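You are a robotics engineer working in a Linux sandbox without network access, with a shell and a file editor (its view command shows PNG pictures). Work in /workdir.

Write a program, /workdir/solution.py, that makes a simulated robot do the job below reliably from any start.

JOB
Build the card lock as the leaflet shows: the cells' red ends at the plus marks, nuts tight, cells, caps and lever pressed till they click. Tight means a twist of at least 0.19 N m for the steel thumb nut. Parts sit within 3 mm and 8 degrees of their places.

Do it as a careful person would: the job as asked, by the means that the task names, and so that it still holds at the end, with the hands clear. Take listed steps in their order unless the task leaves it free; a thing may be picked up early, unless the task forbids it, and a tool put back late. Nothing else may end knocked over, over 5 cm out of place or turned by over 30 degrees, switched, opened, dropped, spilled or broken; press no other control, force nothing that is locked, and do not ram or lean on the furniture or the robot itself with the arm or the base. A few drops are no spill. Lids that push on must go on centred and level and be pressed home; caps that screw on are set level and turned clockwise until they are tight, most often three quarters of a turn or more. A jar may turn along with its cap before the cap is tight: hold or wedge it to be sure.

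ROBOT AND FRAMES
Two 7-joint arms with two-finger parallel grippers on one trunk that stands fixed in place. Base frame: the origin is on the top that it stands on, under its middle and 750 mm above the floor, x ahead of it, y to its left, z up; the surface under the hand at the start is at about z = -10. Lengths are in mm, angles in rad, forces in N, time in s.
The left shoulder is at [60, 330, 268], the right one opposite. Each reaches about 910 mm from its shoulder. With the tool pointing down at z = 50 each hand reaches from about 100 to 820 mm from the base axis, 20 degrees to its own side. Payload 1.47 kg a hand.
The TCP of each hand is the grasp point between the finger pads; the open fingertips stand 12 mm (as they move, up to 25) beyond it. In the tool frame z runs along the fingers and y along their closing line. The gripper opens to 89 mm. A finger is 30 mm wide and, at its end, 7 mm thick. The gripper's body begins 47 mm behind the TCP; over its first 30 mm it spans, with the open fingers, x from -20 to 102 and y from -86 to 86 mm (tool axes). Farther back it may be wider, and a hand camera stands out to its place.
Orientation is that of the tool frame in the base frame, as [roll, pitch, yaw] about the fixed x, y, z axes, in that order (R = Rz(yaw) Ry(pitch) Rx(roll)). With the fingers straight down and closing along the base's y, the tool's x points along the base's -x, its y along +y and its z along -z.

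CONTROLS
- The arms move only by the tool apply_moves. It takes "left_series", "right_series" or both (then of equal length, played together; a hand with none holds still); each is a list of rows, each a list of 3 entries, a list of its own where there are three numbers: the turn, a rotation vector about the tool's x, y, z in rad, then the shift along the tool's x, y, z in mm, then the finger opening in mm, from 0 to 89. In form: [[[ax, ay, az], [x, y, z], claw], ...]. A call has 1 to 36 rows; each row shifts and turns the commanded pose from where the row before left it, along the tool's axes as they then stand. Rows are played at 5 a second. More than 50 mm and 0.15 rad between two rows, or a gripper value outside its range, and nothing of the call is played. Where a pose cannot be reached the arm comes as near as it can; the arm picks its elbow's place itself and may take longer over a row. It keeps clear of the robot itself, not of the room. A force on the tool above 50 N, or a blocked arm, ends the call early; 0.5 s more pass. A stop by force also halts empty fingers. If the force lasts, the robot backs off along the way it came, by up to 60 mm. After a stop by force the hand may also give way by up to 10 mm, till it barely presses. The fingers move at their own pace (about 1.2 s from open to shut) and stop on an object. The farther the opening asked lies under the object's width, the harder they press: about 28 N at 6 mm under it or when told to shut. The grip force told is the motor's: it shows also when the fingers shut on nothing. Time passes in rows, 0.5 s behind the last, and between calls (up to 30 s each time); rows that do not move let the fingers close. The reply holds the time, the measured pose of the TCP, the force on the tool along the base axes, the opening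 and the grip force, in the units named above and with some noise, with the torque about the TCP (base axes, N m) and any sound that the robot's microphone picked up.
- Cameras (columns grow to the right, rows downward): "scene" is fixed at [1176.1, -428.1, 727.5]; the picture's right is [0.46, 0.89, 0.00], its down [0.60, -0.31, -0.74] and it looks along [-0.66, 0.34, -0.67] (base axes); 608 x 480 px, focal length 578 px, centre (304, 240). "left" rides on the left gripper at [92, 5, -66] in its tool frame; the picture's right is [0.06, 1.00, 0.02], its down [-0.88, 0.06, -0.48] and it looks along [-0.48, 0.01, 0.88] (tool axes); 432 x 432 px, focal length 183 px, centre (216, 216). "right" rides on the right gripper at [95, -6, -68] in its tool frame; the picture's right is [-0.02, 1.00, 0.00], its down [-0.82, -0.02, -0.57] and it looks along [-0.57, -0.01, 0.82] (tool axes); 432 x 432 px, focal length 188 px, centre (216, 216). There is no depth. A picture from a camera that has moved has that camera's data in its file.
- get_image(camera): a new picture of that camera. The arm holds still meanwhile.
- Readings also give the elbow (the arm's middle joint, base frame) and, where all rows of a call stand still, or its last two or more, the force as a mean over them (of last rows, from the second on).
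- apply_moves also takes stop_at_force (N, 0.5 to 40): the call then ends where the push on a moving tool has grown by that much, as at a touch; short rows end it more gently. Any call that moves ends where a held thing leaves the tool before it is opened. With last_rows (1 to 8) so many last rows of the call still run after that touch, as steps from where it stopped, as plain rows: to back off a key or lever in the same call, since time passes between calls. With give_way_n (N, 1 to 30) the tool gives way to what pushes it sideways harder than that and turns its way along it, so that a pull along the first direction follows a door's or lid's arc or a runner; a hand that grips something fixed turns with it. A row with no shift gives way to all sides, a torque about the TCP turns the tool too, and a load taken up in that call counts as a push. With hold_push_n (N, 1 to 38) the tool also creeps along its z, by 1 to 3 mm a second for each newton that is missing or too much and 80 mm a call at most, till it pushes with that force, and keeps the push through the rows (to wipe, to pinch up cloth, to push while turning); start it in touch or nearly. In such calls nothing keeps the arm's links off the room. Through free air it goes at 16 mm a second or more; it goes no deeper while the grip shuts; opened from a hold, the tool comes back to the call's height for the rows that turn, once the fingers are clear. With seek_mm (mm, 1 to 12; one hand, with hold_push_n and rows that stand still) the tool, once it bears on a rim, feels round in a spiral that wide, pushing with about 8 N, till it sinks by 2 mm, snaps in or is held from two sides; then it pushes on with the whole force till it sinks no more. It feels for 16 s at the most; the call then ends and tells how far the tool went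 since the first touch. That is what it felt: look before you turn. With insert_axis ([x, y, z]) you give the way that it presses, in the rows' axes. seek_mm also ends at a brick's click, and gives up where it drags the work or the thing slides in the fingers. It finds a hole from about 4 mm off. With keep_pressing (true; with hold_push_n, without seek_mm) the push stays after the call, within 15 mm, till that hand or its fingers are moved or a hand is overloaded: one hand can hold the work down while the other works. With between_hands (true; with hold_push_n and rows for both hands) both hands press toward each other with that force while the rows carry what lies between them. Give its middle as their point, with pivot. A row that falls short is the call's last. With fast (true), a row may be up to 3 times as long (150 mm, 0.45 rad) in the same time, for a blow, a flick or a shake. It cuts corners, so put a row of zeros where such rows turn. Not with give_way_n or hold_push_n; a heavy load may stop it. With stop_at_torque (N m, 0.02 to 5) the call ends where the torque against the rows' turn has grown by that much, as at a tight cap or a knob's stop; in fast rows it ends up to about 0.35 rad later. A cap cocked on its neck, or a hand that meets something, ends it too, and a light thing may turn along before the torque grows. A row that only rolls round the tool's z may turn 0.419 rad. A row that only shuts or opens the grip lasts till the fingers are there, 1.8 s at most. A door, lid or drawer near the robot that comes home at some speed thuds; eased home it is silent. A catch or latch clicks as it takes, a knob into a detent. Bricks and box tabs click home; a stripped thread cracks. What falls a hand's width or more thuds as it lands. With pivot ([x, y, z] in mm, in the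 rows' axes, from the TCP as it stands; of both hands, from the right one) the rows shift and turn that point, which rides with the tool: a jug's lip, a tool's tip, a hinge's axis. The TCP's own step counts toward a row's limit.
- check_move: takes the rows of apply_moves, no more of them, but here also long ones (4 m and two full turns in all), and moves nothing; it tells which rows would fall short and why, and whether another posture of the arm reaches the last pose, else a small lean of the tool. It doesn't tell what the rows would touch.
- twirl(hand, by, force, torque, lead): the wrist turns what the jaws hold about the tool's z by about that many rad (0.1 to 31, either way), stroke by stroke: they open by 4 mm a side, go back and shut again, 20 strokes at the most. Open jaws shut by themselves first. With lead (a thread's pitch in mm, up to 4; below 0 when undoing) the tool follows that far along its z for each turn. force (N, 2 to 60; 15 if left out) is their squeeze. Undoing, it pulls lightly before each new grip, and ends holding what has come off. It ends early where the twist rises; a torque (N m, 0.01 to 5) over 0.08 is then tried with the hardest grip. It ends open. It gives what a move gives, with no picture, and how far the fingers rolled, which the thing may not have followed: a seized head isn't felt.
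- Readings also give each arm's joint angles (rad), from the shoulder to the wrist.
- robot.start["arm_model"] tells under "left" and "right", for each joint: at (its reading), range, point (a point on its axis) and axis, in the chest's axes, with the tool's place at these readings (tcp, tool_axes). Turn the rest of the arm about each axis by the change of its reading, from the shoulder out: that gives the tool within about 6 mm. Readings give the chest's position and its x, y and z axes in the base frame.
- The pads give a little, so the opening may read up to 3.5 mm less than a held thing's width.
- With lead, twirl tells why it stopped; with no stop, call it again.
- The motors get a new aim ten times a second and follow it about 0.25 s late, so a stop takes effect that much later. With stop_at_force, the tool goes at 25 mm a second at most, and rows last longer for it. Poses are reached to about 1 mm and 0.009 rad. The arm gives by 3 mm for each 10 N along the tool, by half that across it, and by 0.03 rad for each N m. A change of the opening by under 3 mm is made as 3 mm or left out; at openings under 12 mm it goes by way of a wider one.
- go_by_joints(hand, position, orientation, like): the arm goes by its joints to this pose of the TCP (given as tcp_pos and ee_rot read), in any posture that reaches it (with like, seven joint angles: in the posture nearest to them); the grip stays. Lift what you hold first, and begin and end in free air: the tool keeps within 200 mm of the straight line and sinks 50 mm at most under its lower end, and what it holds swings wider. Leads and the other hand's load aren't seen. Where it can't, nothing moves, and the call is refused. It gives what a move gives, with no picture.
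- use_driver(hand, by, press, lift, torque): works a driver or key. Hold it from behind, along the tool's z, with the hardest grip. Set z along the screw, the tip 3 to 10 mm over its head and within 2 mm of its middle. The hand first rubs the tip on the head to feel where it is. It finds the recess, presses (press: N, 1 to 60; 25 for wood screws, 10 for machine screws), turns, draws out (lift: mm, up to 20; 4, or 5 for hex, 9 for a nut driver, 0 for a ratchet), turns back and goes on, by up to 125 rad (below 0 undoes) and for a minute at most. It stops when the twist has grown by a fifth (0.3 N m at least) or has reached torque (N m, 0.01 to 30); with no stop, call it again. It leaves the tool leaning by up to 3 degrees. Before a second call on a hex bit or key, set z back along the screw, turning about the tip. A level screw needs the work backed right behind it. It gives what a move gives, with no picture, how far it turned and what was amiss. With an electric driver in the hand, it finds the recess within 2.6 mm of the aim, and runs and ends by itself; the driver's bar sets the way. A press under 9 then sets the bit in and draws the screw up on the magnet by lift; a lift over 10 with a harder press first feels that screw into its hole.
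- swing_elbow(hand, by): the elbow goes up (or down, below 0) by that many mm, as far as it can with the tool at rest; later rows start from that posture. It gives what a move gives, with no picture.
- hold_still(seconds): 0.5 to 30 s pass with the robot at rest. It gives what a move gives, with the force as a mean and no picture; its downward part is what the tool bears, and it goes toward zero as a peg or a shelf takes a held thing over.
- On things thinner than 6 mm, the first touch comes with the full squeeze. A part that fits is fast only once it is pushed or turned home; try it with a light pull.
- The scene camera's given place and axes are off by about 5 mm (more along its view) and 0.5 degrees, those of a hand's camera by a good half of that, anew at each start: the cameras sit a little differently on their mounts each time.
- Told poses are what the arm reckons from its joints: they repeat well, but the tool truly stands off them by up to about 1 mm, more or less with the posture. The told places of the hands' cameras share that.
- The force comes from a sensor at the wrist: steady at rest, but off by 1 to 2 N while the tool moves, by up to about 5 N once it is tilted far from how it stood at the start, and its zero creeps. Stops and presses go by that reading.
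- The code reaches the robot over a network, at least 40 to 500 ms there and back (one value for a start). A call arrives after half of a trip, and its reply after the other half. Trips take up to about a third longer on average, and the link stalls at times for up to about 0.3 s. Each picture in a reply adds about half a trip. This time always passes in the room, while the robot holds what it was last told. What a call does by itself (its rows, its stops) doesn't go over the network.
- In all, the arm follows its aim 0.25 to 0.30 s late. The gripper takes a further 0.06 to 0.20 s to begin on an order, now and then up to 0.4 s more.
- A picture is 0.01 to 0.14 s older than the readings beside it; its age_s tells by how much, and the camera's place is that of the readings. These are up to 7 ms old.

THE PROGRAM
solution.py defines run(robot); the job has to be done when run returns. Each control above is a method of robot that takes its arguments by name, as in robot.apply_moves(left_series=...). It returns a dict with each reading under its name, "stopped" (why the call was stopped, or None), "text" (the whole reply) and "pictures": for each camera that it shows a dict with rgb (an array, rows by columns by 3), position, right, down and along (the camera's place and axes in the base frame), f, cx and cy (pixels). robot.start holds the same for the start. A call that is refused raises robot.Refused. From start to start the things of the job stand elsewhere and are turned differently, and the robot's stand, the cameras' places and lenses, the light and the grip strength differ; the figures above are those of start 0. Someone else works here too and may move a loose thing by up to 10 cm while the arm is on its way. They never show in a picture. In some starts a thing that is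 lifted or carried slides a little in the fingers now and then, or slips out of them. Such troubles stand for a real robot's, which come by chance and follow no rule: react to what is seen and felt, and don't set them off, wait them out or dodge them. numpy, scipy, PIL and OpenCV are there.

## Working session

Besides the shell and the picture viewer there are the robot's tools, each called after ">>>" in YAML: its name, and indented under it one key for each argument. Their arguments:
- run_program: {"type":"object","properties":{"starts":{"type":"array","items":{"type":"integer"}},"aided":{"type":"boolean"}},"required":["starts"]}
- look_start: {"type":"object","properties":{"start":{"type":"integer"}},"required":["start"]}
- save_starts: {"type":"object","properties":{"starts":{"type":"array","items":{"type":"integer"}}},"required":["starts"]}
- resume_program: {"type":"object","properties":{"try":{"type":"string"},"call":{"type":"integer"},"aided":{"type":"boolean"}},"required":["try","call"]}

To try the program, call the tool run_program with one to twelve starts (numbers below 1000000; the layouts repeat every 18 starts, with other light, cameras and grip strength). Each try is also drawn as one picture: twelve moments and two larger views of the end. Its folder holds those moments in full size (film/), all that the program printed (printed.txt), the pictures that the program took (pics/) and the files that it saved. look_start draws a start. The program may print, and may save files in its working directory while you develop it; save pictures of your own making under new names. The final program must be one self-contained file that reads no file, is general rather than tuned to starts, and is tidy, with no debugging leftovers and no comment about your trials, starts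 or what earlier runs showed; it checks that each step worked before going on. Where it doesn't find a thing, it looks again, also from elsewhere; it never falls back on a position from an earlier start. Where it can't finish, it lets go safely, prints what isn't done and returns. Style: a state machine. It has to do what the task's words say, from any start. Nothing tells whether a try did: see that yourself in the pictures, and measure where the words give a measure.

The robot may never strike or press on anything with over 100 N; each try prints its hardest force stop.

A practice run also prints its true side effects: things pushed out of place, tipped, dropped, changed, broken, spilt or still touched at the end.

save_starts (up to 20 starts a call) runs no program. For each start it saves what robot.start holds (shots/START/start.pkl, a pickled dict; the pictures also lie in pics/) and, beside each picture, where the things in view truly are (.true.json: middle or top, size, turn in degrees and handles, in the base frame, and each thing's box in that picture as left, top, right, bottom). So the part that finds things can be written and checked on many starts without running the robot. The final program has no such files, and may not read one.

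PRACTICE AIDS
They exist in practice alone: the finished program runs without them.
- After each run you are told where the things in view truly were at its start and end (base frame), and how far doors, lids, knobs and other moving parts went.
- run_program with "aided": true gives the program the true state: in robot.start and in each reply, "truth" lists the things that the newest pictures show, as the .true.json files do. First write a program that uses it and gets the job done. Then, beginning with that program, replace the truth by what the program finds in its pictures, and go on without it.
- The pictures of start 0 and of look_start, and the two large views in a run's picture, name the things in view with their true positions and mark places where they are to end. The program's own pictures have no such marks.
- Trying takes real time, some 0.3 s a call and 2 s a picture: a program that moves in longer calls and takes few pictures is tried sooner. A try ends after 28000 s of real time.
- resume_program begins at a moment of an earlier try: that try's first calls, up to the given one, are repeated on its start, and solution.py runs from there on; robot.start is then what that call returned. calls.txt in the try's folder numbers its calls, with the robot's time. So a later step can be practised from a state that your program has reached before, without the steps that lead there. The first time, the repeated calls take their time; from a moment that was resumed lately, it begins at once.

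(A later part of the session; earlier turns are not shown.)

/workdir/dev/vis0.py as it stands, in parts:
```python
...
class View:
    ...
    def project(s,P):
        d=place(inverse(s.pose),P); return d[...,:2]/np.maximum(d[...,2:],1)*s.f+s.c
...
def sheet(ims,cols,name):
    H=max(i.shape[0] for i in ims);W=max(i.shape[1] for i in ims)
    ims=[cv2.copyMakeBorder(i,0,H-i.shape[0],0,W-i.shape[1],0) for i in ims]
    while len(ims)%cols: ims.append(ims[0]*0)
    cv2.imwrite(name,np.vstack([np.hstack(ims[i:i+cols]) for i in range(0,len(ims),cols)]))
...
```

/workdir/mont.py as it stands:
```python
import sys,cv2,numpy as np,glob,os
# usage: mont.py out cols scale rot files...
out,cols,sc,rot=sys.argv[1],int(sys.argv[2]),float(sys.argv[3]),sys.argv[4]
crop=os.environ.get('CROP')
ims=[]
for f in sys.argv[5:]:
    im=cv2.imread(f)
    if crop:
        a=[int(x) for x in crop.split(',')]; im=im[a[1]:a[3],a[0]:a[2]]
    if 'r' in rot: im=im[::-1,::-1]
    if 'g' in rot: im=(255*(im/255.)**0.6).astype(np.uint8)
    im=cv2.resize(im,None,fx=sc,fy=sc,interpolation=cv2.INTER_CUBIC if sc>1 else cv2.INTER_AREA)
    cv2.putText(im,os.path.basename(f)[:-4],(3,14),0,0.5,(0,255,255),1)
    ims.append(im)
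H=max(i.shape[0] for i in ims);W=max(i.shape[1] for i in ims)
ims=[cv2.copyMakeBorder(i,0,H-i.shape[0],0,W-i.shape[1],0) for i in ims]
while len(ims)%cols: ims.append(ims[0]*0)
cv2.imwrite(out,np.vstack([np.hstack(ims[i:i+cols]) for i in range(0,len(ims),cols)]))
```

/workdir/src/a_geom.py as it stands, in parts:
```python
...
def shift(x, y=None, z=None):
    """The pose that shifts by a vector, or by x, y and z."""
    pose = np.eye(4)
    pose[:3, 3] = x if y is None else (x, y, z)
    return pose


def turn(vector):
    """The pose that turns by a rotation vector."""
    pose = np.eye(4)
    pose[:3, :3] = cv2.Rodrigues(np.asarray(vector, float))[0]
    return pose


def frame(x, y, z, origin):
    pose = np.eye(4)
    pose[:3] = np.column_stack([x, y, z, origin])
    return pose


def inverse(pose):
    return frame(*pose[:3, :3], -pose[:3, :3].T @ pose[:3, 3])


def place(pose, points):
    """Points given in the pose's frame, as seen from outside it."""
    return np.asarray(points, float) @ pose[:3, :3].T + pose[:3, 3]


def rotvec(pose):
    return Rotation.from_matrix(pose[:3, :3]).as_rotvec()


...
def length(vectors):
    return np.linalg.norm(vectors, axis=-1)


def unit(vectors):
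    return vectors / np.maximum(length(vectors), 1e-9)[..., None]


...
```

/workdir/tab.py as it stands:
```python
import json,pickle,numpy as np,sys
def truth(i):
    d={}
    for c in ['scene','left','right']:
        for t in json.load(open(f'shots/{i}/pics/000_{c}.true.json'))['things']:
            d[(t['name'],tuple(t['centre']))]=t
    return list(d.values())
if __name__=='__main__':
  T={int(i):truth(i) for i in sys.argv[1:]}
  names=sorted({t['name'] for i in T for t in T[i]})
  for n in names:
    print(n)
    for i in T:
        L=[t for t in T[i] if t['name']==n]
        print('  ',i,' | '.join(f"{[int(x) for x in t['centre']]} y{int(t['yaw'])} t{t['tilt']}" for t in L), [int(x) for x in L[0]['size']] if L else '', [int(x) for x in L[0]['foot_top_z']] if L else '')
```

View /workdir/start0/pics/000_scene.png

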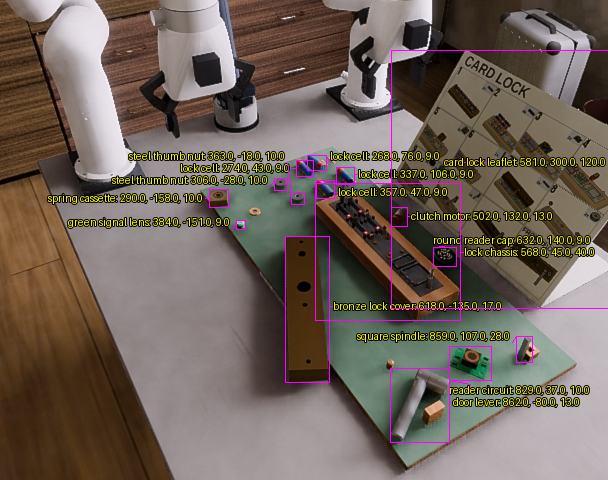

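```bash
cd /workdir && python -c "
import json
d=json.load(open('shots/2/pics/000_scene.true.json'))
print({k:v for k,v in d.items() if k!='things'})
for t in d['things']: print(t)
" | cut -c1-330; python tab.py 0 1 2 3 4 5 6 7 8 9 10 11 12 13 14 15 16 17 | grep -A18 -E "door lever|bronze|lock chassis"; ls runs/008_start2 runs/008_start2/pics | head -30; cat solution.py | tail -40
```

```text
{'time_s': 0.0}
{'name': 'spring cassette', 'centre': [483.0, -30.0, 19.0], 'size': [35.0, 35.0, 16.0], 'yaw': -83.0, 'tilt': 0, 'foot_top_z': [11.0, 27.0], 'box': [368, 237, 398, 258]}
{'name': 'square spindle', 'centre': [456.0, -380.0, 37.0], 'size': [8.0, 8.0, 51.0], 'yaw': -83.0, 'tilt': 0, 'foot_top_z': [11.0, 62.0], 'box': [464, 360, 479, 401]}
{'name': 'clutch motor', 'centre': [492.0, -227.0, 22.0], 'size': [16.0, 35.0, 21.0], 'yaw': 48.0, 'tilt': 0, 'foot_top_z': [11.0, 32.0], 'box': [426, 303, 456, 324]}
{'name': 'reader circuit', 'centre': [500.0, -334.0, 19.0], 'size': [53.0, 41.0, 16.0], 'yaw': 55.0, 'tilt': 0, 'foot_top_z': [11.0, 27.0], 'box': [464, 349, 505, 384]}
{'name': 'bronze lock cover', 'centre': [287.0, -112.0, 26.0], 'size': [283.0, 57.0, 29.0], 'yaw': 87.0, 'tilt': 0, 'foot_top_z': [11.0, 41.0], 'box': [242, 231, 311, 356]}
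{'name': 'lock cell', 'centre': [432.0, 194.0, 18.0], 'size': [49.0, 14.0, 14.0], 'yaw': 82.0, 'tilt': 15, 'foot_top_z': [9.0, 27.0], 'box': [311, 190, 321, 206]}
{'name': 'lock cell', 'centre': [445.0, 97.0, 18.0], 'size': [49.0, 14.0, 14.0], 'yaw': -79.0, 'tilt': 15, 'foot_top_z': [9.0, 27.0], 'box': [328, 209, 347, 225]}
{'name': 'lock cell', 'centre': [380.0, 176.0, 18.0], 'size': [49.0, 14.0, 14.0], 'yaw': 94.0, 'tilt': 15, 'foot_top_z': [9.0, 27.0], 'box': [284, 196, 299, 213]}
{'name': 'lock cell', 'centre': [378.0, 105.0, 18.0], 'size': [49.0, 14.0, 14.0], 'yaw': 75.0, 'tilt': 15, 'foot_top_z': [9.0, 27.0], 'box': [295, 211, 304, 224]}
{'name': 'steel thumb nut', 'centre': [301.0, 179.0, 19.0], 'size': [25.0, 25.0, 15.0], 'yaw': 150.0, 'tilt': 0, 'foot_top_z': [11.0, 26.0], 'box': [242, 201, 256, 213]}
{'name': 'steel thumb nut', 'centre': [323.0, 128.0, 19.0], 'size': [25.0, 25.0, 15.0], 'yaw': -171.0, 'tilt': 0, 'foot_top_z': [11.0, 26.0], 'box': [258, 211, 273, 223]}
{'name': 'round reader cap', 'centre': [203.0, 222.0, 18.0], 'size': [39.0, 39.0, 14.0], 'yaw': 157.0, 'tilt': 0, 'foot_top_z': [11.0, 25.0], 'box': [182, 197, 204, 210]}
{'name': 'green signal lens', 'centre': [152.0, 70.0, 6.0], 'size': [16.0, 16.0, 14.0], 'yaw': 135.0, 'tilt': 0, 'foot_top_z': [0.0, 13.0], 'box': [165, 244, 175, 254]}
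{'name': 'door lever', 'centre': [187.0, -342.0, 17.0], 'size': [23.0, 117.0, 45.0], 'yaw': -116.0, 'tilt': 90, 'foot_top_z': [-2.0, 36.0], 'box': [184, 369, 257, 464]}
{'name': 'lock chassis', 'centre': [401.0, -107.0, 49.0], 'size': [312.0, 88.0, 75.0], 'yaw': -87.0, 'tilt': 0, 'foot_top_z': [11.0, 86.0], 'box': [290, 201, 425, 347]}
{'name': 'card lock leaflet', 'centre': [656.0, -34.0, 132.0], 'size': [420.0, 193.0, 265.0], 'yaw': -87.0, 'tilt': 0, 'foot_top_z': [0.0, 265.0], 'box': [378, 60, 608, 326]}
bronze lock cover
   0 [618, -135, 17] y155 t0 [284, 57, 29] [2, 32]
   1 [221, 34, 26] y103 t0 [288, 58, 30] [11, 41]
   2 [287, -112, 26] y87 t0 [283, 57, 29] [11, 41]
   3 [167, -45, 13] y-89 t0 [277, 55, 29] [-2, 27]
   4 [221, 32, 23] y93 t0 [270, 54, 28] [9, 37]
   5 [124, 83, 12] y-102 t0 [270, 54, 28] [-2, 26]
   6 [255, 14, 17] y-110 t0 [283, 57, 29] [2, 32]
   7 [193, -21, 15] y92 t13 [284, 57, 29] [-6, 37]
   8 [288, 99, 19] y-90 t0 [273, 55, 28] [5, 33]
   9 [205, 184, 23] y81 t0 [279, 56, 29] [9, 38]
   10 [274, 42, 22] y-88 t0 [273, 55, 28] [8, 36]
   11 [235, 93, 18] y96 t0 [285, 57, 29] [4, 33]
   12 [192, -28, 19] y89 t0 [275, 55, 28] [5, 33]
   13 [188, -163, 19] y-93 t9 [269, 54, 28] [-1, 39]
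   14 [282, -33, 20] y-86 t0 [268, 54, 28] [7, 34]
   15 [172, 103, 20] y71 t8 [269, 54, 28] [-3, 42]
   16 [257, 62, 18] y91 t0 [268, 54, 28] [4, 32]
   17 [190, -69, 15] y-85 t11 [280, 56, 29] [-9, 39]
--
door lever
   0 [862, -80, 13] y-55 t90 [24, 118, 45] [-1, 26]
   1 [194, -189, 20] y177 t90 [24, 119, 46] [4, 35]
   2 [187, -342, 17] y-116 t90 [23, 117, 45] [-2, 36]
   3 [237, -268, 19] y175 t90 [23, 115, 44] [5, 33]
   4 [140, -218, 14] y-136 t90 [22, 112, 43] [-5, 32]
   5 [256, -208, 19] y-175 t90 [22, 112, 43] [6, 32]
   6 [245, -258, 13] y-33 t90 [23, 117, 45] [0, 26]
   7 [213, -242, 14] y165 t90 [23, 117, 45] [-2, 30]
   8 [192, -261, 10] y123 t90 [23, 113, 43] [-7, 28]
   9 [152, -189, 14] y-158 t90 [23, 115, 44] [-5, 34]
   10 [295, -176, 18] y-40 t90 [23, 113, 43] [5, 31]
   11 [200, -144, 13] y-179 t90 [24, 118, 45] [-11, 38]
   12 [267, -281, 15] y162 t90 [23, 114, 44] [2, 28]
   13 [288, -269, 20] y154 t90 [22, 111, 43] [7, 33]
   14 [289, -255, 16] y108 t90 [22, 111, 43] [4, 29]
   15 [231, -181, 18] y20 t90 [22, 111, 43] [6, 31]
   16 [191, -115, 11] y-172 t90 [22, 111, 43] [-9, 31]
   17 [255, -274, 25] y-5 t0 [23, 116, 44] [2, 47]
--
lock chassis
   0 [568, 45, 40] y3 t0 [314, 88, 76] [2, 78]
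   1 [405, 40, 49] y-90 t0 [318, 90, 77] [11, 87]
   2 [401, -107, 49] y-87 t0 [312, 88, 75] [11, 86]
   3 [410, -24, 47] y-87 t0 [306, 86, 74] [10, 83]
   4 [363, 69, 45] y-92 t0 [298, 84, 72] [9, 80]
   5 [379, 47, 45] y-91 t0 [298, 84, 72] [9, 81]
   6 [382, -9, 40] y-96 t0 [313, 88, 75] [2, 78]
   7 [423, -45, 43] y-89 t0 [313, 88, 75] [6, 81]
   8 [416, -5, 41] y-94 t0 [301, 85, 72] [5, 78]
   9 [394, 41, 46] y-95 t0 [308, 86, 74] [9, 83]
   10 [410, 52, 44] y-86 t0 [301, 85, 72] [8, 80]
   11 [377, 107, 41] y-84 t0 [314, 88, 76] [4, 79]
   12 [381, -21, 41] y-85 t0 [303, 85, 73] [5, 78]
   13 [408, -11, 46] y-88 t0 [297, 83, 71] [10, 82]
   14 [416, -21, 42] y-85 t0 [296, 83, 71] [7, 78]
   15 [384, 44, 44] y-93 t0 [297, 84, 71] [9, 80]
   16 [391, 66, 40] y-88 t0 [296, 83, 71] [4, 76]
   17 [408, -38, 40] y-95 t0 [309, 87, 74] [2, 77]
runs/008_start2:
calls.txt
film
film.png
log.pkl
pics
printed.txt
solution.py

runs/008_start2/pics:
000_left.json
000_left.png
000_right.json
000_right.png
000_scene.json
000_scene.png
003_right.json
003_right.png
006_right.json
006_right.png
008_right.json
008_right.png
010_right.json
010_right.png
012_right.json
012_right.png
015_right.json
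015_right.png
017_right.json
017_right.png
    (s0,y0),(s1,y1)=split(R0),split(R1)
    r0=-((az(p0)-y0)%(2*np.pi)); r1=-((az(p1)-y1)%(2*np.pi)); r1=np.clip(r1,-6.05,-0.23)
    n=int(max(np.linalg.norm(p1-p0)/70,(abs(r1+az(p1)-r0-az(p0))+np.linalg.norm(s1-s0))/0.3))+1
    rows=[];p,R=p0,R0
    for t in np.arange(1,n+1)/n:
        pn=p0+(p1-p0)*t; Rn=Ro.from_rotvec(s0+(s1-s0)*t).as_matrix()@Rz(az(pn)+r0+(r1-r0)*t)@DOWN
        rows.append([Ro.from_matrix(R.T@Rn).as_rotvec().tolist(),(R.T@(pn-p)).tolist(),b.grip[h]]);p,R=pn,Rn
    rows.append([[0,0,0],[0,0,0],b.grip[h]])
    b.last=b.r.apply_moves(**{h+'_series':rows},fast=True)
    print('tr',h,p1,b.pose(h)[0]-p1,round(Ro.from_matrix(R.T@b.pose(h)[1]).magnitude(),3),n,b.last[h+'_joint angles'],b.last['time_s'],b.last['stopped'])
LOG=[]
def snap(b,h,tag):
    r=b.r.get_image(camera=h); c=r['pictures'][h]
    LOG.append(dict(c,tag=tag,cam=h,read={k:v for k,v in b.last.items() if k not in('pictures','text','truth','arm_model')},truth=r.get('truth')))
def run(robot):
    b=Bot(robot); h='right'
    T={}
    for t in robot.start['truth']: T.setdefault(t['name'],t)
    travel(b,'left',[300,520,300],Rz(2)@DOWN)
    ch=T['lock chassis']; C=np.array(ch['centre']); C[2]=ch['foot_top_z'][0]; Rc=Rz(np.radians(ch['yaw']))
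    def view(tgt,yaw,height,back,tag,tilt=0):
        R=Rz(np.radians(yaw))@Ry(np.radians(-tilt))@DOWN
        cam=tgt+Rz(np.radians(yaw))@[-back,0,0]+[0,0,height]
        p=cam-R@b.cam[h][0]
        p0=b.pose(h)[0]
        if min(p[2],p0[2])<C[2]+95:
            travel(b,h,[p0[0],p0[1],C[2]+115],b.pose(h)[1]); travel(b,h,[p[0],p[1],C[2]+115],R)
        travel(b,h,p,R); snap(b,h,tag)
    for yaw in (-10,-90,-180,-270):
        for u in (-90,0,90): view(C+Rc@[u,0,25],yaw,150,40 if yaw!=-180 else 20,'chassis')
        view(C+Rc@[0,0,25],yaw,260,10,'chassis',-20)
    for u in (-110,-40,40,110): view(C+Rc@[u,0,25],-10 if u<100 else -20,105,20,'chassis')
    for u in (-100,0,100): view(C+Rc@[u,0,25],-5,75,130,'chassis',25)
    for n,yaws in (('spring cassette',(0,-70,-270)),('clutch motor',(-10,-80,-280)),('reader circuit',(-20,-80,-300)),('square spindle',(-30,-100,-280)),('door lever',(-130,-180,-230)),('bronze lock cover',(-90,-180,-270)),('green signal lens',(-120,-180,-240)),('round reader cap',(-160,-200,-250)),('steel thumb nut',(-20,-120,-240)),('lock cell',(0,-100,-200))):
        t=T.get(n)
        if t is None: continue
        for i,y in enumerate(yaws):
            view(np.array(t['centre']),y,(150,110,110)[i] if n in('green signal lens','round reader cap') else 150,(30,70,110)[i],n)
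    pickle.dump(LOG,open('log.pkl','wb'))
    print('done')
```

```bash
cd /workdir && python mont.py v/a.png 3 1 n shots/1/pics/000_scene.png shots/2/pics/000_scene.png shots/17/pics/000_scene.png shots/2/pics/000_left.png shots/2/pics/000_right.png shots/17/pics/000_right.png
```

```text
(no output)
```

View /workdir/v/a.png

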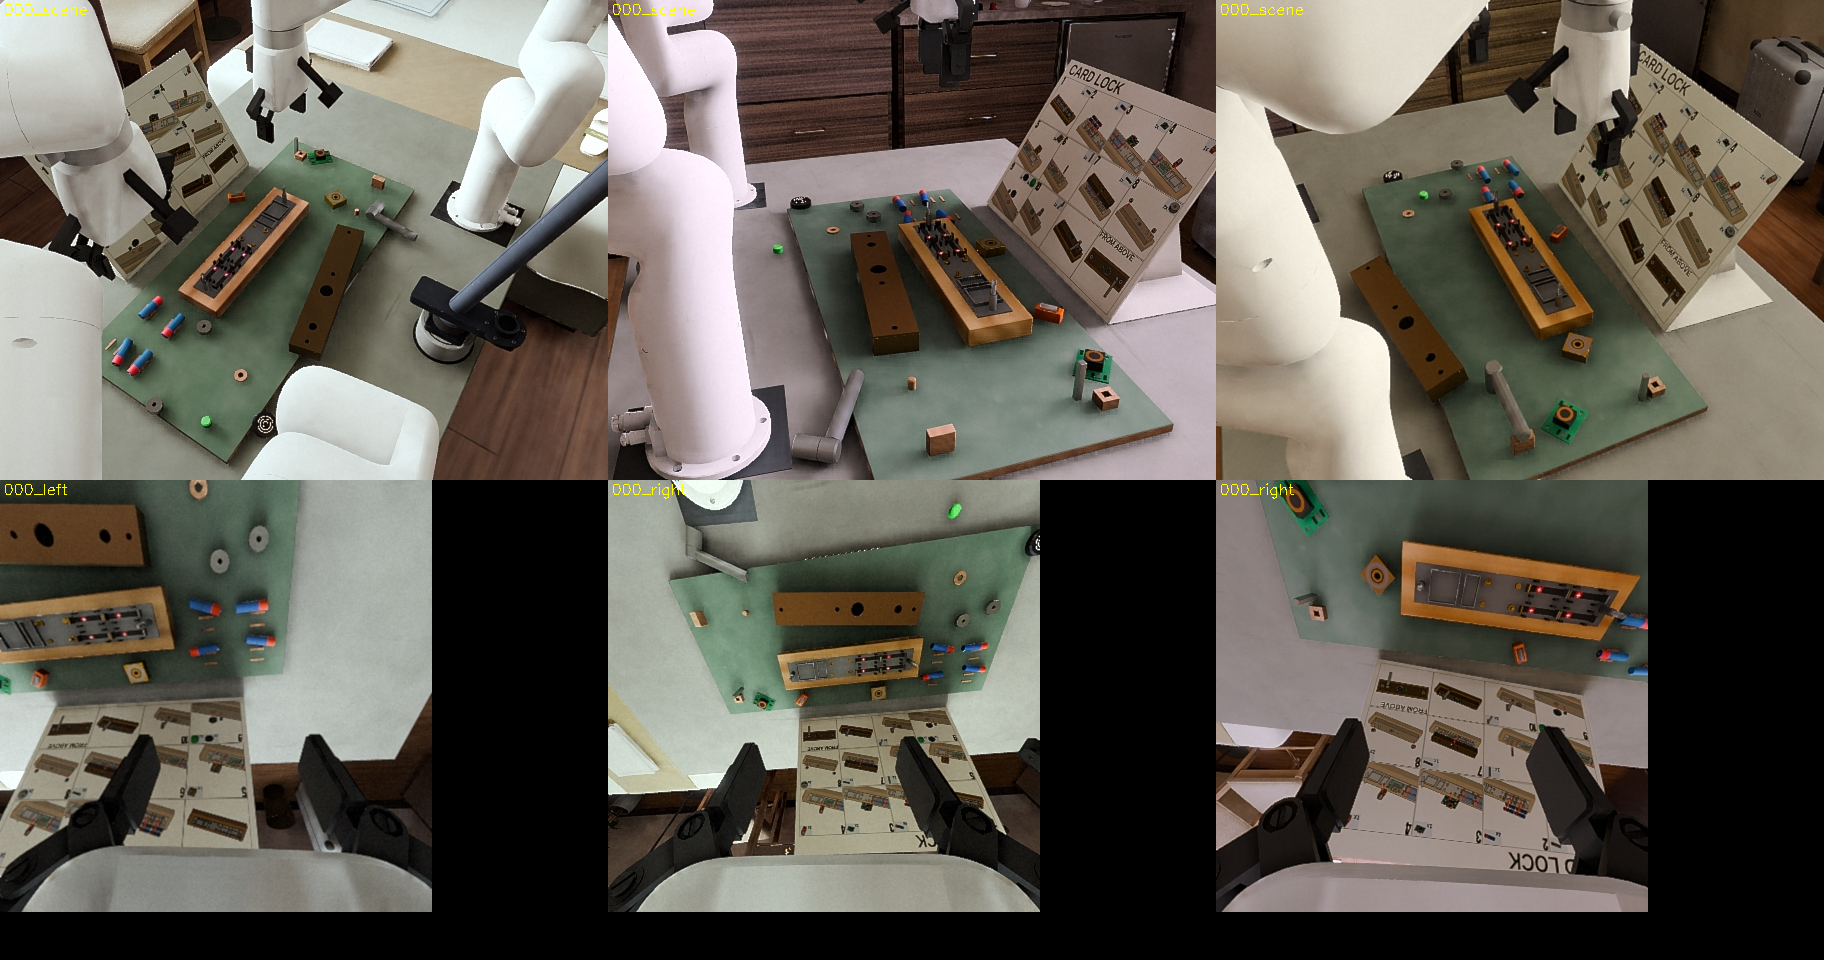

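```bash
cd /workdir && export OMP_NUM_THREADS=1 && cat > /tmp/a.py <<'E'
exec(open('/workdir/dev/vis0.py').read())
L=pickle.load(open('runs/008_start2/log.pkl','rb'))
np.set_printoptions(precision=5)
print({k:v for k,v in L[0].items() if k not in('rgb','read','truth')})
print({k:v for k,v in L[0]['read'].items() if not k.startswith('left')})
M=[]
for c in L:
    r=c['read']; T=np.eye(4); T[:3,:3]=Rotation.from_euler('xyz',r['right_ee_rot']).as_matrix(); T[:3,3]=r['right_tcp_pos']
    M.append(inverse(T)@frame(c['right'],c['down'],c['along'],c['position']))
D=np.array([np.r_[m[:3,3],rotvec(m@inverse(M[0]))] for m in M]); print(D.mean(0),D.std(0))
s=pickle.load(open('shots/2/start.pkl','rb')); print(s['arm_model']['right'])
E
python /tmp/a.py; grep -n "go_by" runs/007_start2/calls.txt | head -5 | cut -c1-200; head -12 runs/007_start2/calls.txt | cut -c1-160
```

```text
{'position': array([357.5, -10.7, 185.9]), 'right': array([ 0.2324,  0.9724, -0.0185]), 'down': array([ 0.8496, -0.1937,  0.4907]), 'along': array([ 0.4735, -0.1297, -0.8712]), 'f': 170.6, 'cx': 216.0, 'cy': 216.0, 'age_s': 0.04, 'tag': 'chassis', 'cam': 'right'}
{'stopped': None, 'time_s': 3.8, 'right_tcp_pos': [445.8, -31.9, 117.9], 'right_ee_rot': [-3.136, 0.0, 2.967], 'right_ft_force': [-0.2, 0.4, 0.4], 'right_ft_torque': [-0.05, -0.04, -0.01], 'right_grip_width': 88.9, 'right_grip_force': 0.0, 'right_joint angles': [1.084, 0.225, -0.438, 2.124, 0.124, 0.822, -2.4], 'right_elbow': [131.8, -242.0, 543.0], "right joints allow a turn about the tool's z of": [6.109, -0.698], 'chest position': [-0.0, -0.1, 267.9], 'chest axes': [[1.0, 0.0001, 0.0], [-0.0001, 1.0, 0.0], [0.0, 0.0, 1.0]]}
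[ 90.61952   4.991   -67.80174   0.00001   0.00061   0.00088] [0.14389 0.14437 0.20551 0.0008  0.00084 0.00072]
{'at': [1.07076, -0.49724, -0.41207, 2.13838, -0.19356, 1.4673, -2.41641], 'range': [[-3.05433, 3.05433], [-2.02458, 2.05949], [-3.05433, 3.05433], [-0.05236, 3.15905], [-3.05433, 3.05433], [-1.65806, 3.10669], [-3.05433, 3.05433]], 'point': [[60.0, -330.0, 0.0], [60.0, -330.0, 0.0], [-7.0, -452.7, 257.6], [31.7, -425.6, 280.5], [302.6, -205.8, 320.5], [302.6, -205.8, 320.5], [359.5, -155.5, 223.5]], 'axis': [[0.0, 0.0, 1.0], [-0.8776, 0.4794, 0.0], [-0.2287, -0.4186, 0.8789], [-0.6353, 0.7482, 0.191], [0.7449, 0.6591, -0.104], [-0.6627, 0.7489, -0.0002], [-0.0003, -0.0006, -1.0]], 'slides': [False, False, False, False, False, False, False], 'tcp': [359.5, -155.6, 73.7], 'tool_axes': [[-1.0, 0.0008, 0.0003], [0.0008, 1.0, -0.0006], [-0.0003, -0.0006, -1.0]]}
2:2 4.4 s go_by_joints
1 2.4 s apply_moves
2 4.4 s go_by_joints
3 5.2 s apply_moves
4 6.0 s apply_moves
5 7.6 s hold_still
6 8.6 s apply_moves
7 9.4 s apply_moves
8 10.4 s apply_moves
9 11.4 s apply_moves
10 12.2 s apply_moves
11 13.2 s apply_moves
12 14.2 s apply_moves
```

```bash
cd /workdir && cat > src/e_arm.py <<'E'
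# ---------------------------------------------------------------------------
# The arms
# ---------------------------------------------------------------------------

WIDE_OPEN = 89.0
MOST_ROWS = 36
DOWNWARD = turn(np.pi * Y)


def fingertip(opening):
    """How far the fingertips stand beyond the TCP: the fingers swing on 55 mm links."""
    return np.sqrt(55.0 ** 2 - (opening / 2 - 9.0) ** 2) - 29.9


class Setback(Exception):
    """A step did not come off."""


class Rig:
    """The robot and its newest readings."""

    def __init__(self, robot):
        self.robot = robot
        self.reply = robot.start
        self.arms = [Arm(self, side) for side in ("left", "right")]

    def call(self, control, **arguments):
        self.reply = getattr(self.robot, control)(**arguments)
        return self.reply

    def other(self, arm):
        return self.arms[1 - self.arms.index(arm)]


class Chain:
    """An arm's joints. The upper arm is never rolled, which keeps the elbow on top."""

    def __init__(self, start, side):
        model = start["arm_model"][side]
        chest = frame(*start["chest axes"], start["chest position"])
        self.rest, self.limits = np.array(model["at"]), np.array(model["range"])
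        self.points = place(chest, model["point"])
        self.axes = unit(np.array(model["axis"]) @ chest[:3, :3].T)
        tool = chest @ frame(*model["tool_axes"], model["tcp"])
        self.tool = shift(tool[:3, 3]) @ turn(rotvec(tool))
        self.shoulder = self.points[0]

    def forward(self, angles):
        """The tool's pose, and a point and the axis of each joint."""
        pose, points, axes = np.eye(4), [], []
        for point, axis, angle in zip(self.points, self.axes, angles - self.rest):
            points.append(pose[:3, :3] @ point + pose[:3, 3])
            axes.append(pose[:3, :3] @ axis)
            step = turn(axis * angle)
            step[:3, 3] = point - step[:3, :3] @ point
            pose = pose @ step
        return pose @ self.tool, np.array(points), np.array(axes)

    def solve(self, goal, margin=0.06):
        """The joint angles that reach a pose, or None."""
        wrist = place(goal @ inverse(self.tool), self.points[6]) - self.shoulder
        angles = np.array([np.arctan2(wrist[1], wrist[0]) * self.axes[0, 2], 0, 0, 2, 0, 1.2, 0])
        tool, _, axes = self.forward(angles)
        angles[6] = rotvec(goal @ inverse(tool)) @ axes[6]
        for _ in range(30):
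            tool, points, axes = self.forward(angles)
            error = np.r_[(goal[:3, 3] - tool[:3, 3]) / 300, rotvec(goal @ inverse(tool))]
            if np.abs(error).max() < 3e-4:
                angles[6] = (angles[6] + np.pi) % (2 * np.pi) - np.pi
                inside = (angles > self.limits[:, 0] + margin) & (angles < self.limits[:, 1] - margin)
                return angles if inside.all() else None
            rates = np.c_[np.cross(axes, tool[:3, 3] - points) / 300, axes].T
            rates[:, 2] = 0
            step = rates.T @ np.linalg.solve(rates @ rates.T + 1e-4 * np.eye(6), error)
            angles = angles + step * min(1, 0.5 / np.abs(step).max())
        return None


class Arm:
    """One arm with its gripper and camera. Its aim is the pose last commanded."""

    def __init__(self, rig, side):
        self.rig, self.side = rig, side
        self.chain = Chain(rig.robot.start, side)
        self.aim = self.pose
        self.opening = min(WIDE_OPEN, max(0.0, self.width))
        self.camera = Camera(rig.robot.start["pictures"][side], self.pose)

    def reading(self, name):
        return np.array(self.rig.reply[f"{self.side}_{name}"], float)

    @property
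    def pose(self):
        return shift(self.reading("tcp_pos")) @ turn(Rotation.from_euler("xyz", self.reading("ee_rot")).as_rotvec())

    @property
    def width(self):
        return float(self.reading("grip_width"))

    def look(self):
        picture = self.rig.robot.get_image(camera=self.side)["pictures"][self.side]
        return View(picture, self.camera, self.width)

    def rows(self, goal, step=30.0, twist=0.12):
        """The rows that lead straight from the aim to a pose."""
        change = inverse(self.aim) @ goal
        whole = rotvec(change)
        count = int(max(length(change[:3, 3]) / step, length(whole) / twist) - 1e-6) + 1
        return [[(whole / count).tolist(), (change[:3, 3] @ turn(whole * n / count)[:3, :3] / count).tolist(),
                 self.opening] for n in range(count)]

    def play(self, rows, **options):
        """Plays rows; tells whether they ran to their end."""
        for first in range(0, len(rows), MOST_ROWS):
            series = {f"{self.side}_series": rows[first:first + MOST_ROWS]}
            if self.rig.call("apply_moves", **series, **options)["stopped"]:
                return False
        return True

    def still(self, count):
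        return [[[0, 0, 0], [0, 0, 0], self.opening]] * count

    def glide(self, goal, step=30.0, **options):
        """Goes straight to a pose; tells whether it got there unhindered."""
        arrived = self.play(self.rows(goal, step), **options)
        self.aim = goal if arrived else self.pose
        return arrived

    def grip(self, opening):
        self.opening = float(np.clip(opening, 0, WIDE_OPEN))
        self.play(self.still(1))

    def jump(self, goal, angles):
        """Goes to a pose by the joints."""
        orientation = Rotation.from_matrix(goal[:3, :3]).as_euler("xyz")
        reply = self.rig.call("go_by_joints", hand=self.side, position=goal[:3, 3].tolist(),
                              orientation=orientation.tolist(), like=angles.tolist())
        self.aim = self.pose if reply["stopped"] else goal
        return not reply["stopped"]


E
cat > dev/t1.py <<'E'
import pickle
np.set_printoptions(precision=2,suppress=True,linewidth=200)
class Camera:
    def __init__(s,p,tool): s.mount=inverse(tool)@frame(p['right'],p['down'],p['along'],p['position'])
LOG=[]
def snap(rig,a,tag):
    r=rig.robot.get_image(camera=a.side); c=r['pictures'][a.side]
    LOG.append(dict(c,tag=tag,cam=a.side,read={k:v for k,v in rig.reply.items() if k not in('pictures','text','truth','arm_model')},truth=r.get('truth')))
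def jump(a,T):
    q=a.chain.solve(T)
    if q is None: print('no ik',a.side,T[:3,3]); return False
    t=a.rig.reply['time_s']
    try: a.jump(T,q)
    except a.rig.robot.Refused as e: print('refused',a.side,T[:3,3],e); return False
    print(a.side,T[:3,3],a.pose[:3,3]-T[:3,3],rotvec(a.pose@inverse(T))*1000,np.abs(a.reading('joint angles')-q).max().round(2),round(a.rig.reply['time_s']-t,1)); return True
def camat(a,target,along,dist,down=-Z):
    along=unit(np.array(along,float)); d=unit(down-along*(along@down))
    T=frame(np.cross(d,along),d,along,np.array(target)-dist*along)@inverse(a.camera.mount)
    return shift(T[:3,3])@turn(rotvec(T))
def run(robot):
    rig=Rig(robot); L,R=rig.arms
    P=np.array([330,-150,130.])
    jump(L,shift(260,480,300)@turn(Z*-2.5)@DOWNWARD)
    jump(R,shift(P)@turn(Z*-np.pi/2)@DOWNWARD)
    jump(L,camat(L,P+[0,0,30],[0,-1,-0.35],230))
    for w in (89,58,36,14,0):
        R.grip(w); snap(rig,L,'front'); snap(rig,R,'own')
    for d in (0.3,0.6,0.9,1.2): jump(R,shift(P+[d,0,0])@turn(Z*(-np.pi/2+d/100))@DOWNWARD)
    jump(R,shift(P)@turn(Z*-np.pi)@DOWNWARD); snap(rig,L,'side')
    jump(R,shift(P)@turn(Z*np.pi/2)@DOWNWARD); snap(rig,L,'back')
    # handover poses
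    H=np.array([330,0,170.])
    jump(L,shift(330,200,250)@turn(-X*np.pi/4)@DOWNWARD)
    R.grip(18);L.grip(50)
    jump(R,shift(H+[50,0,0])@turn(X*np.pi/4)@turn(Z*np.pi)@DOWNWARD@shift(0,0,-18))
    G=shift(H)@turn(-X*np.pi/4)@DOWNWARD
    jump(L,G@shift(0,0,-80)); snap(rig,L,'hand'); snap(rig,R,'hand')
    print(robot.check_move(left_series=L.rows(G@shift(0,0,-10),10))['text'])
    L.glide(G@shift(0,0,-10),5,stop_at_force=4); print(rig.reply['text'][:300], (inverse(G)@L.pose)[:3,3]); snap(rig,L,'hand'); snap(rig,R,'hand')
    robot.get_image(camera='scene')
    pickle.dump(LOG,open('log.pkl','wb'))
E
cat src/a_geom.py src/b_solid.py src/e_arm.py dev/t1.py > solution.py
```

```text
(no output)
```

>>> run_program:
  starts: [2]
  aided: true

```text
start 2: the program ran to its end; ended at 45 s after 38 calls; force stops 0; side effects: none; picture: runs/009_start2/film.png
truly, at the start (base frame, mm): spring cassette middle [483.0, -30.0, 19.0], turned -83.0 degrees; square spindle middle [456.0, -380.0, 37.0], turned -83.0 degrees; clutch motor middle [492.0, -227.0, 22.0], turned 48.0 degrees; reader circuit middle [500.0, -334.0, 19.0], turned 55.0 degrees; bronze lock cover middle [287.0, -112.0, 26.0], turned 87.0 degrees; lock cell middle [432.0, 194.0, 18.0], turned 82.0 degrees; lock cell middle [445.0, 97.0, 18.0], turned -79.0 degrees; lock cell middle [380.0, 176.0, 18.0], turned 94.0 degrees; lock cell middle [378.0, 105.0, 18.0], turned 75.0 degrees; steel thumb nut middle [301.0, 179.0, 19.0], turned 150.0 degrees; steel thumb nut middle [323.0, 128.0, 19.0], turned -171.0 degrees; round reader cap middle [203.0, 222.0, 18.0], turned 157.0 degrees; green signal lens middle [152.0, 70.0, 6.0], turned 135.0 degrees; door lever middle [187.0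, -342.0, 17.0], turned -116.0 degrees; lock chassis middle [401.0, -107.0, 49.0], turned -87.0 degrees; card lock leaflet middle [656.0, -34.0, 132.0], turned -87.0 degrees
truly, at the end (base frame, mm): spring cassette middle [483.0, -30.0, 19.0], turned -83.0 degrees; square spindle middle [456.0, -380.0, 37.0], turned -83.0 degrees; clutch motor middle [492.0, -227.0, 22.0], turned 48.0 degrees; reader circuit middle [500.0, -334.0, 19.0], turned 55.0 degrees; bronze lock cover middle [287.0, -112.0, 26.0], turned 87.0 degrees; lock cell middle [432.0, 194.0, 18.0], turned 82.0 degrees; lock cell middle [445.0, 97.0, 18.0], turned -79.0 degrees; lock cell middle [380.0, 176.0, 18.0], turned 94.0 degrees; lock cell middle [378.0, 105.0, 18.0], turned 75.0 degrees; steel thumb nut middle [301.0, 179.0, 19.0], turned 150.0 degrees; steel thumb nut middle [323.0, 128.0, 19.0], turned -171.0 degrees; round reader cap middle [203.0, 222.0, 18.0], turned 157.0 degrees; green signal lens middle [152.0, 70.0, 6.0], turned 135.0 degrees; door lever middle [187.0, -342.0, 17.0], turned -116.0 degrees; lock chassis middle [401.0, -107.0, 49.0], turned -87.0 degrees; card lock board middle [357.0, -109.0, 19.0], turned -87.0 degrees
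left [260. 480. 300.] [-0.4 -0.2 -0.4] [-1.27 -0.95  2.41] 0.03 3.7
right [ 330. -150.  130.] [ 0.  -0.1 -0.6] [-1.   -3.59  0.21] 0.0 2.4
left [322.97 -14.94 165.1 ] [-0.67 -0.46 -0.4 ] [-0.91  2.05  1.85] 0.03 4.2
right [ 330.3 -150.   130. ] [-0.2  0.1 -0.4] [-1.99 -3.6   0.21] 0.0 1.0
right [ 330.6 -150.   130. ] [-0.5  0.1 -0.4] [-1.98 -3.6  -2.79] 0.01 0.8
right [ 330.9 -150.   130. ] [ 0.1 -0.2 -0.5] [-1.98 -3.6  -5.79] 0.01 0.8
right [ 331.2 -150.   130. ] [-0.2 -0.2 -0.5] [-1.96 -3.62  0.21] 0.01 0.8
right [ 330. -150.  130.] [-0.2  0.3  0.1] [ 0.41 -2.    2.  ] 0.03 2.6
right [ 330. -150.  130.] [-0.2  0.  -0.4] [-4.   -1.59 -2.2 ] 0.02 2.7
left [330. 200. 250.] [ 0.1 -0.2 -0.2] [-5.19 -1.    1.59] 0.02 7.2
right [380.   -12.73 182.73] [-0.2   0.63 -0.23] [ 3.19 -2.   -2.  ] 0.04 3.7
left [330.    56.57 226.57] [ 0.2   0.33 -0.37] [ 1.8  -2.01 -5.59] 0.01 1.5
every row is in reach
time_s: 44.6
left_tcp_pos: [329.4, 6.9, 176.8]
left_ee_rot: [-2.358, 0.002, 3.136]
left_ft_force: [1.3, 2.0, -0.5]
left_ft_torque: [-0.26, 0.14, -0.14]
left_grip_width: 50.0
left_grip_force: 0.1
left_joint angles: [0.604, -0.29, 0.091, 2.663, 1.299, 0.625, 2.777]
left_elbow: [29.9, 345.0, 564.0]
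rig [ 0.6   0.07 -9.69]
```

```bash
cd /workdir && ls runs/009_start2/pics/*.png | tr '\n' ' '; P=runs/009_start2/pics; F=$(ls $P/*_left.png | tail -n +2); python mont.py v/a.png 4 1.1 g $F $(ls $P/*_right.png | tail -n 1)  $(ls $P/*_right.png | sed -n 5p) $(ls $P/*_scene.png | tail -n 1)
```

```text
runs/009_start2/pics/000_left.png runs/009_start2/pics/000_right.png runs/009_start2/pics/000_scene.png runs/009_start2/pics/006_left.png runs/009_start2/pics/008_right.png runs/009_start2/pics/010_left.png runs/009_start2/pics/011_right.png runs/009_start2/pics/013_left.png runs/009_start2/pics/014_right.png runs/009_start2/pics/016_left.png runs/009_start2/pics/017_right.png runs/009_start2/pics/020_left.png runs/009_start2/pics/021_right.png runs/009_start2/pics/028_left.png runs/009_start2/pics/030_left.png runs/009_start2/pics/038_left.png runs/009_start2/pics/039_right.png runs/009_start2/pics/043_left.png runs/009_start2/pics/044_right.png runs/009_start2/pics/045_scene.png 
```

View /workdir/v/a.png

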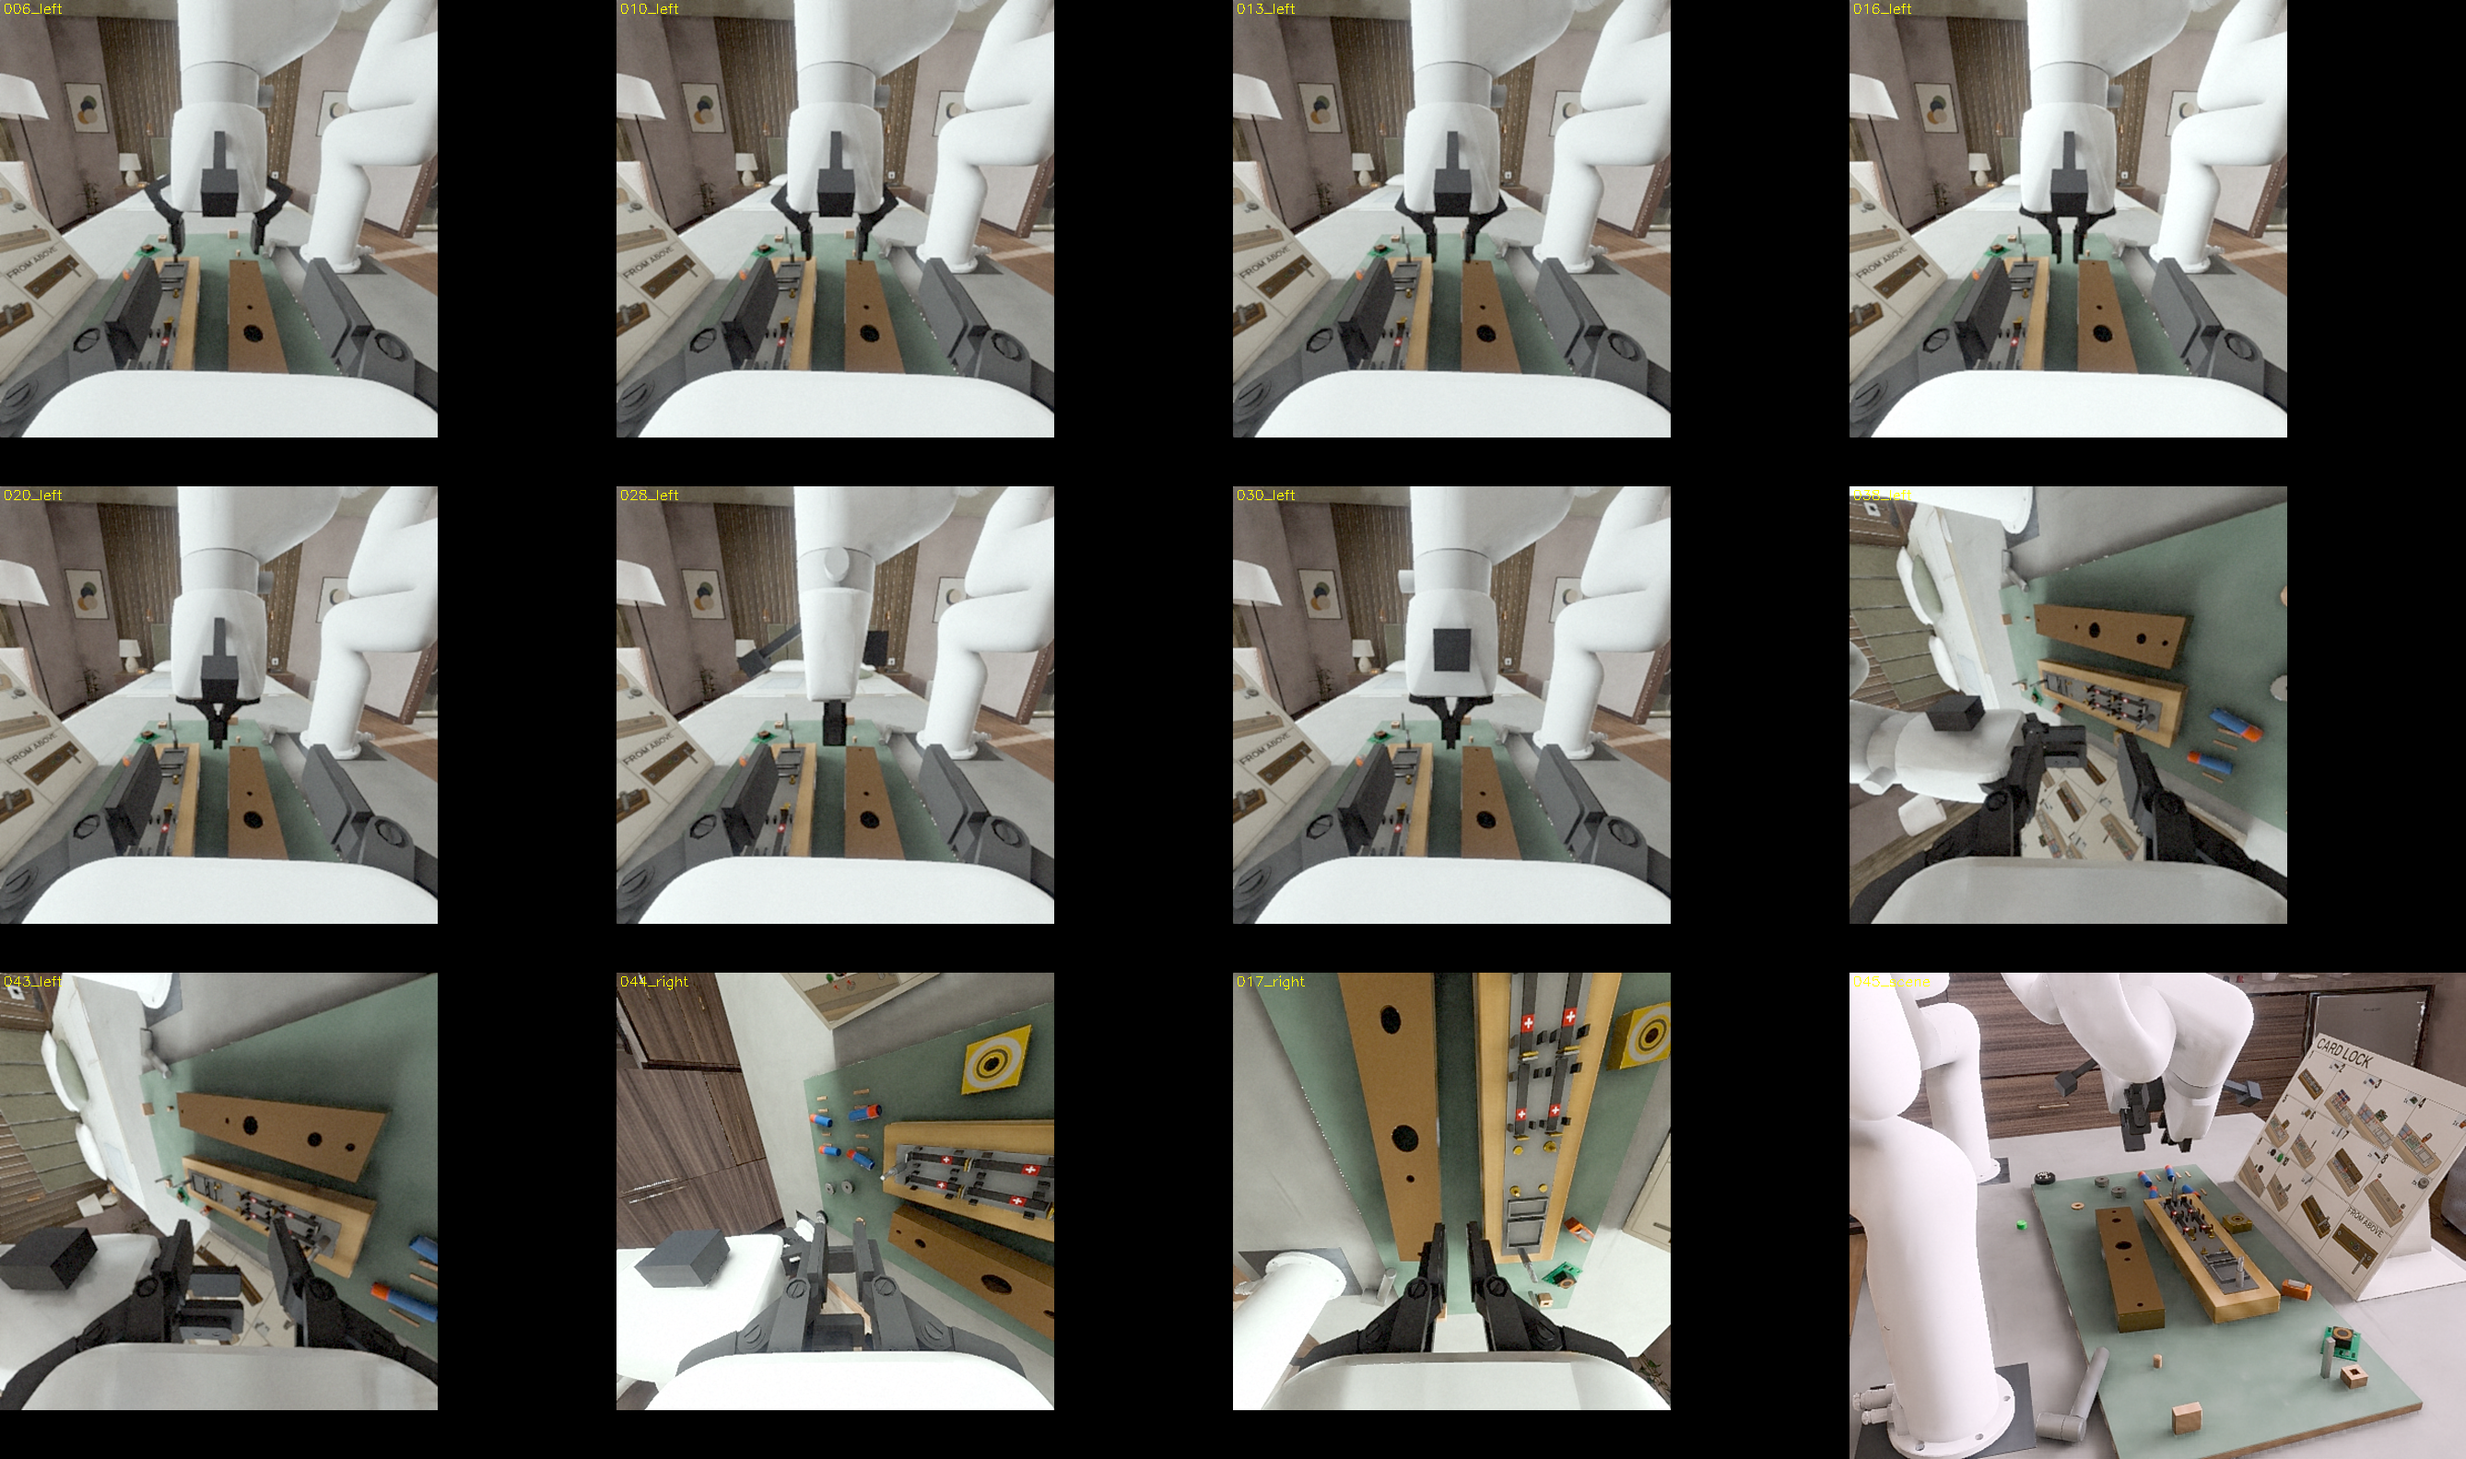

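```bash
cd /workdir && export OMP_NUM_THREADS=1 && cat > /tmp/a.py <<'E'
exec(open('/workdir/dev/vis0.py').read())
L=pickle.load(open('runs/009_start2/log.pkl','rb'))
def tool(c,h):
    r=c['read']; T=np.eye(4); T[:3,:3]=Rotation.from_euler('xyz',r[h+'_ee_rot']).as_matrix(); T[:3,3]=r[h+'_tcp_pos']; return T
ims=[]
F=[c for c in L if c['tag']=='front']; S=[c for c in L if c['tag']=='side']
for c,ax,lo,hi in((F[0],1,-95,95),(F[3],1,-75,75),(S[0],0,-70,125)):
    v=View(c,[np.eye(4)]); T=tool(c,'right'); k=2.6
    a,z=np.meshgrid(np.arange(lo,hi,1/k),np.arange(-200,35,1/k)); P=np.zeros(a.shape+(3,)); P[...,ax]=a; P[...,2]=z
    if ax==1: P[...,0]=10
    im=cv2.remap(c['rgb'][...,::-1],v.project(place(T,P)).astype(np.float32),None,cv2.INTER_CUBIC); im=(255*(im/255.)**.5).astype(np.uint8)
    for g in range(-200,200,20):
        for h in range(-200,40,20): cv2.circle(im,(int((g-lo)*k),int((h+200)*k)),2,(0,0,255) if g*h else (255,0,0),-1)
    ims.append(im)
sheet(ims,3,'v/a.png')
E
python /tmp/a.py
```

```text
(no output)
```

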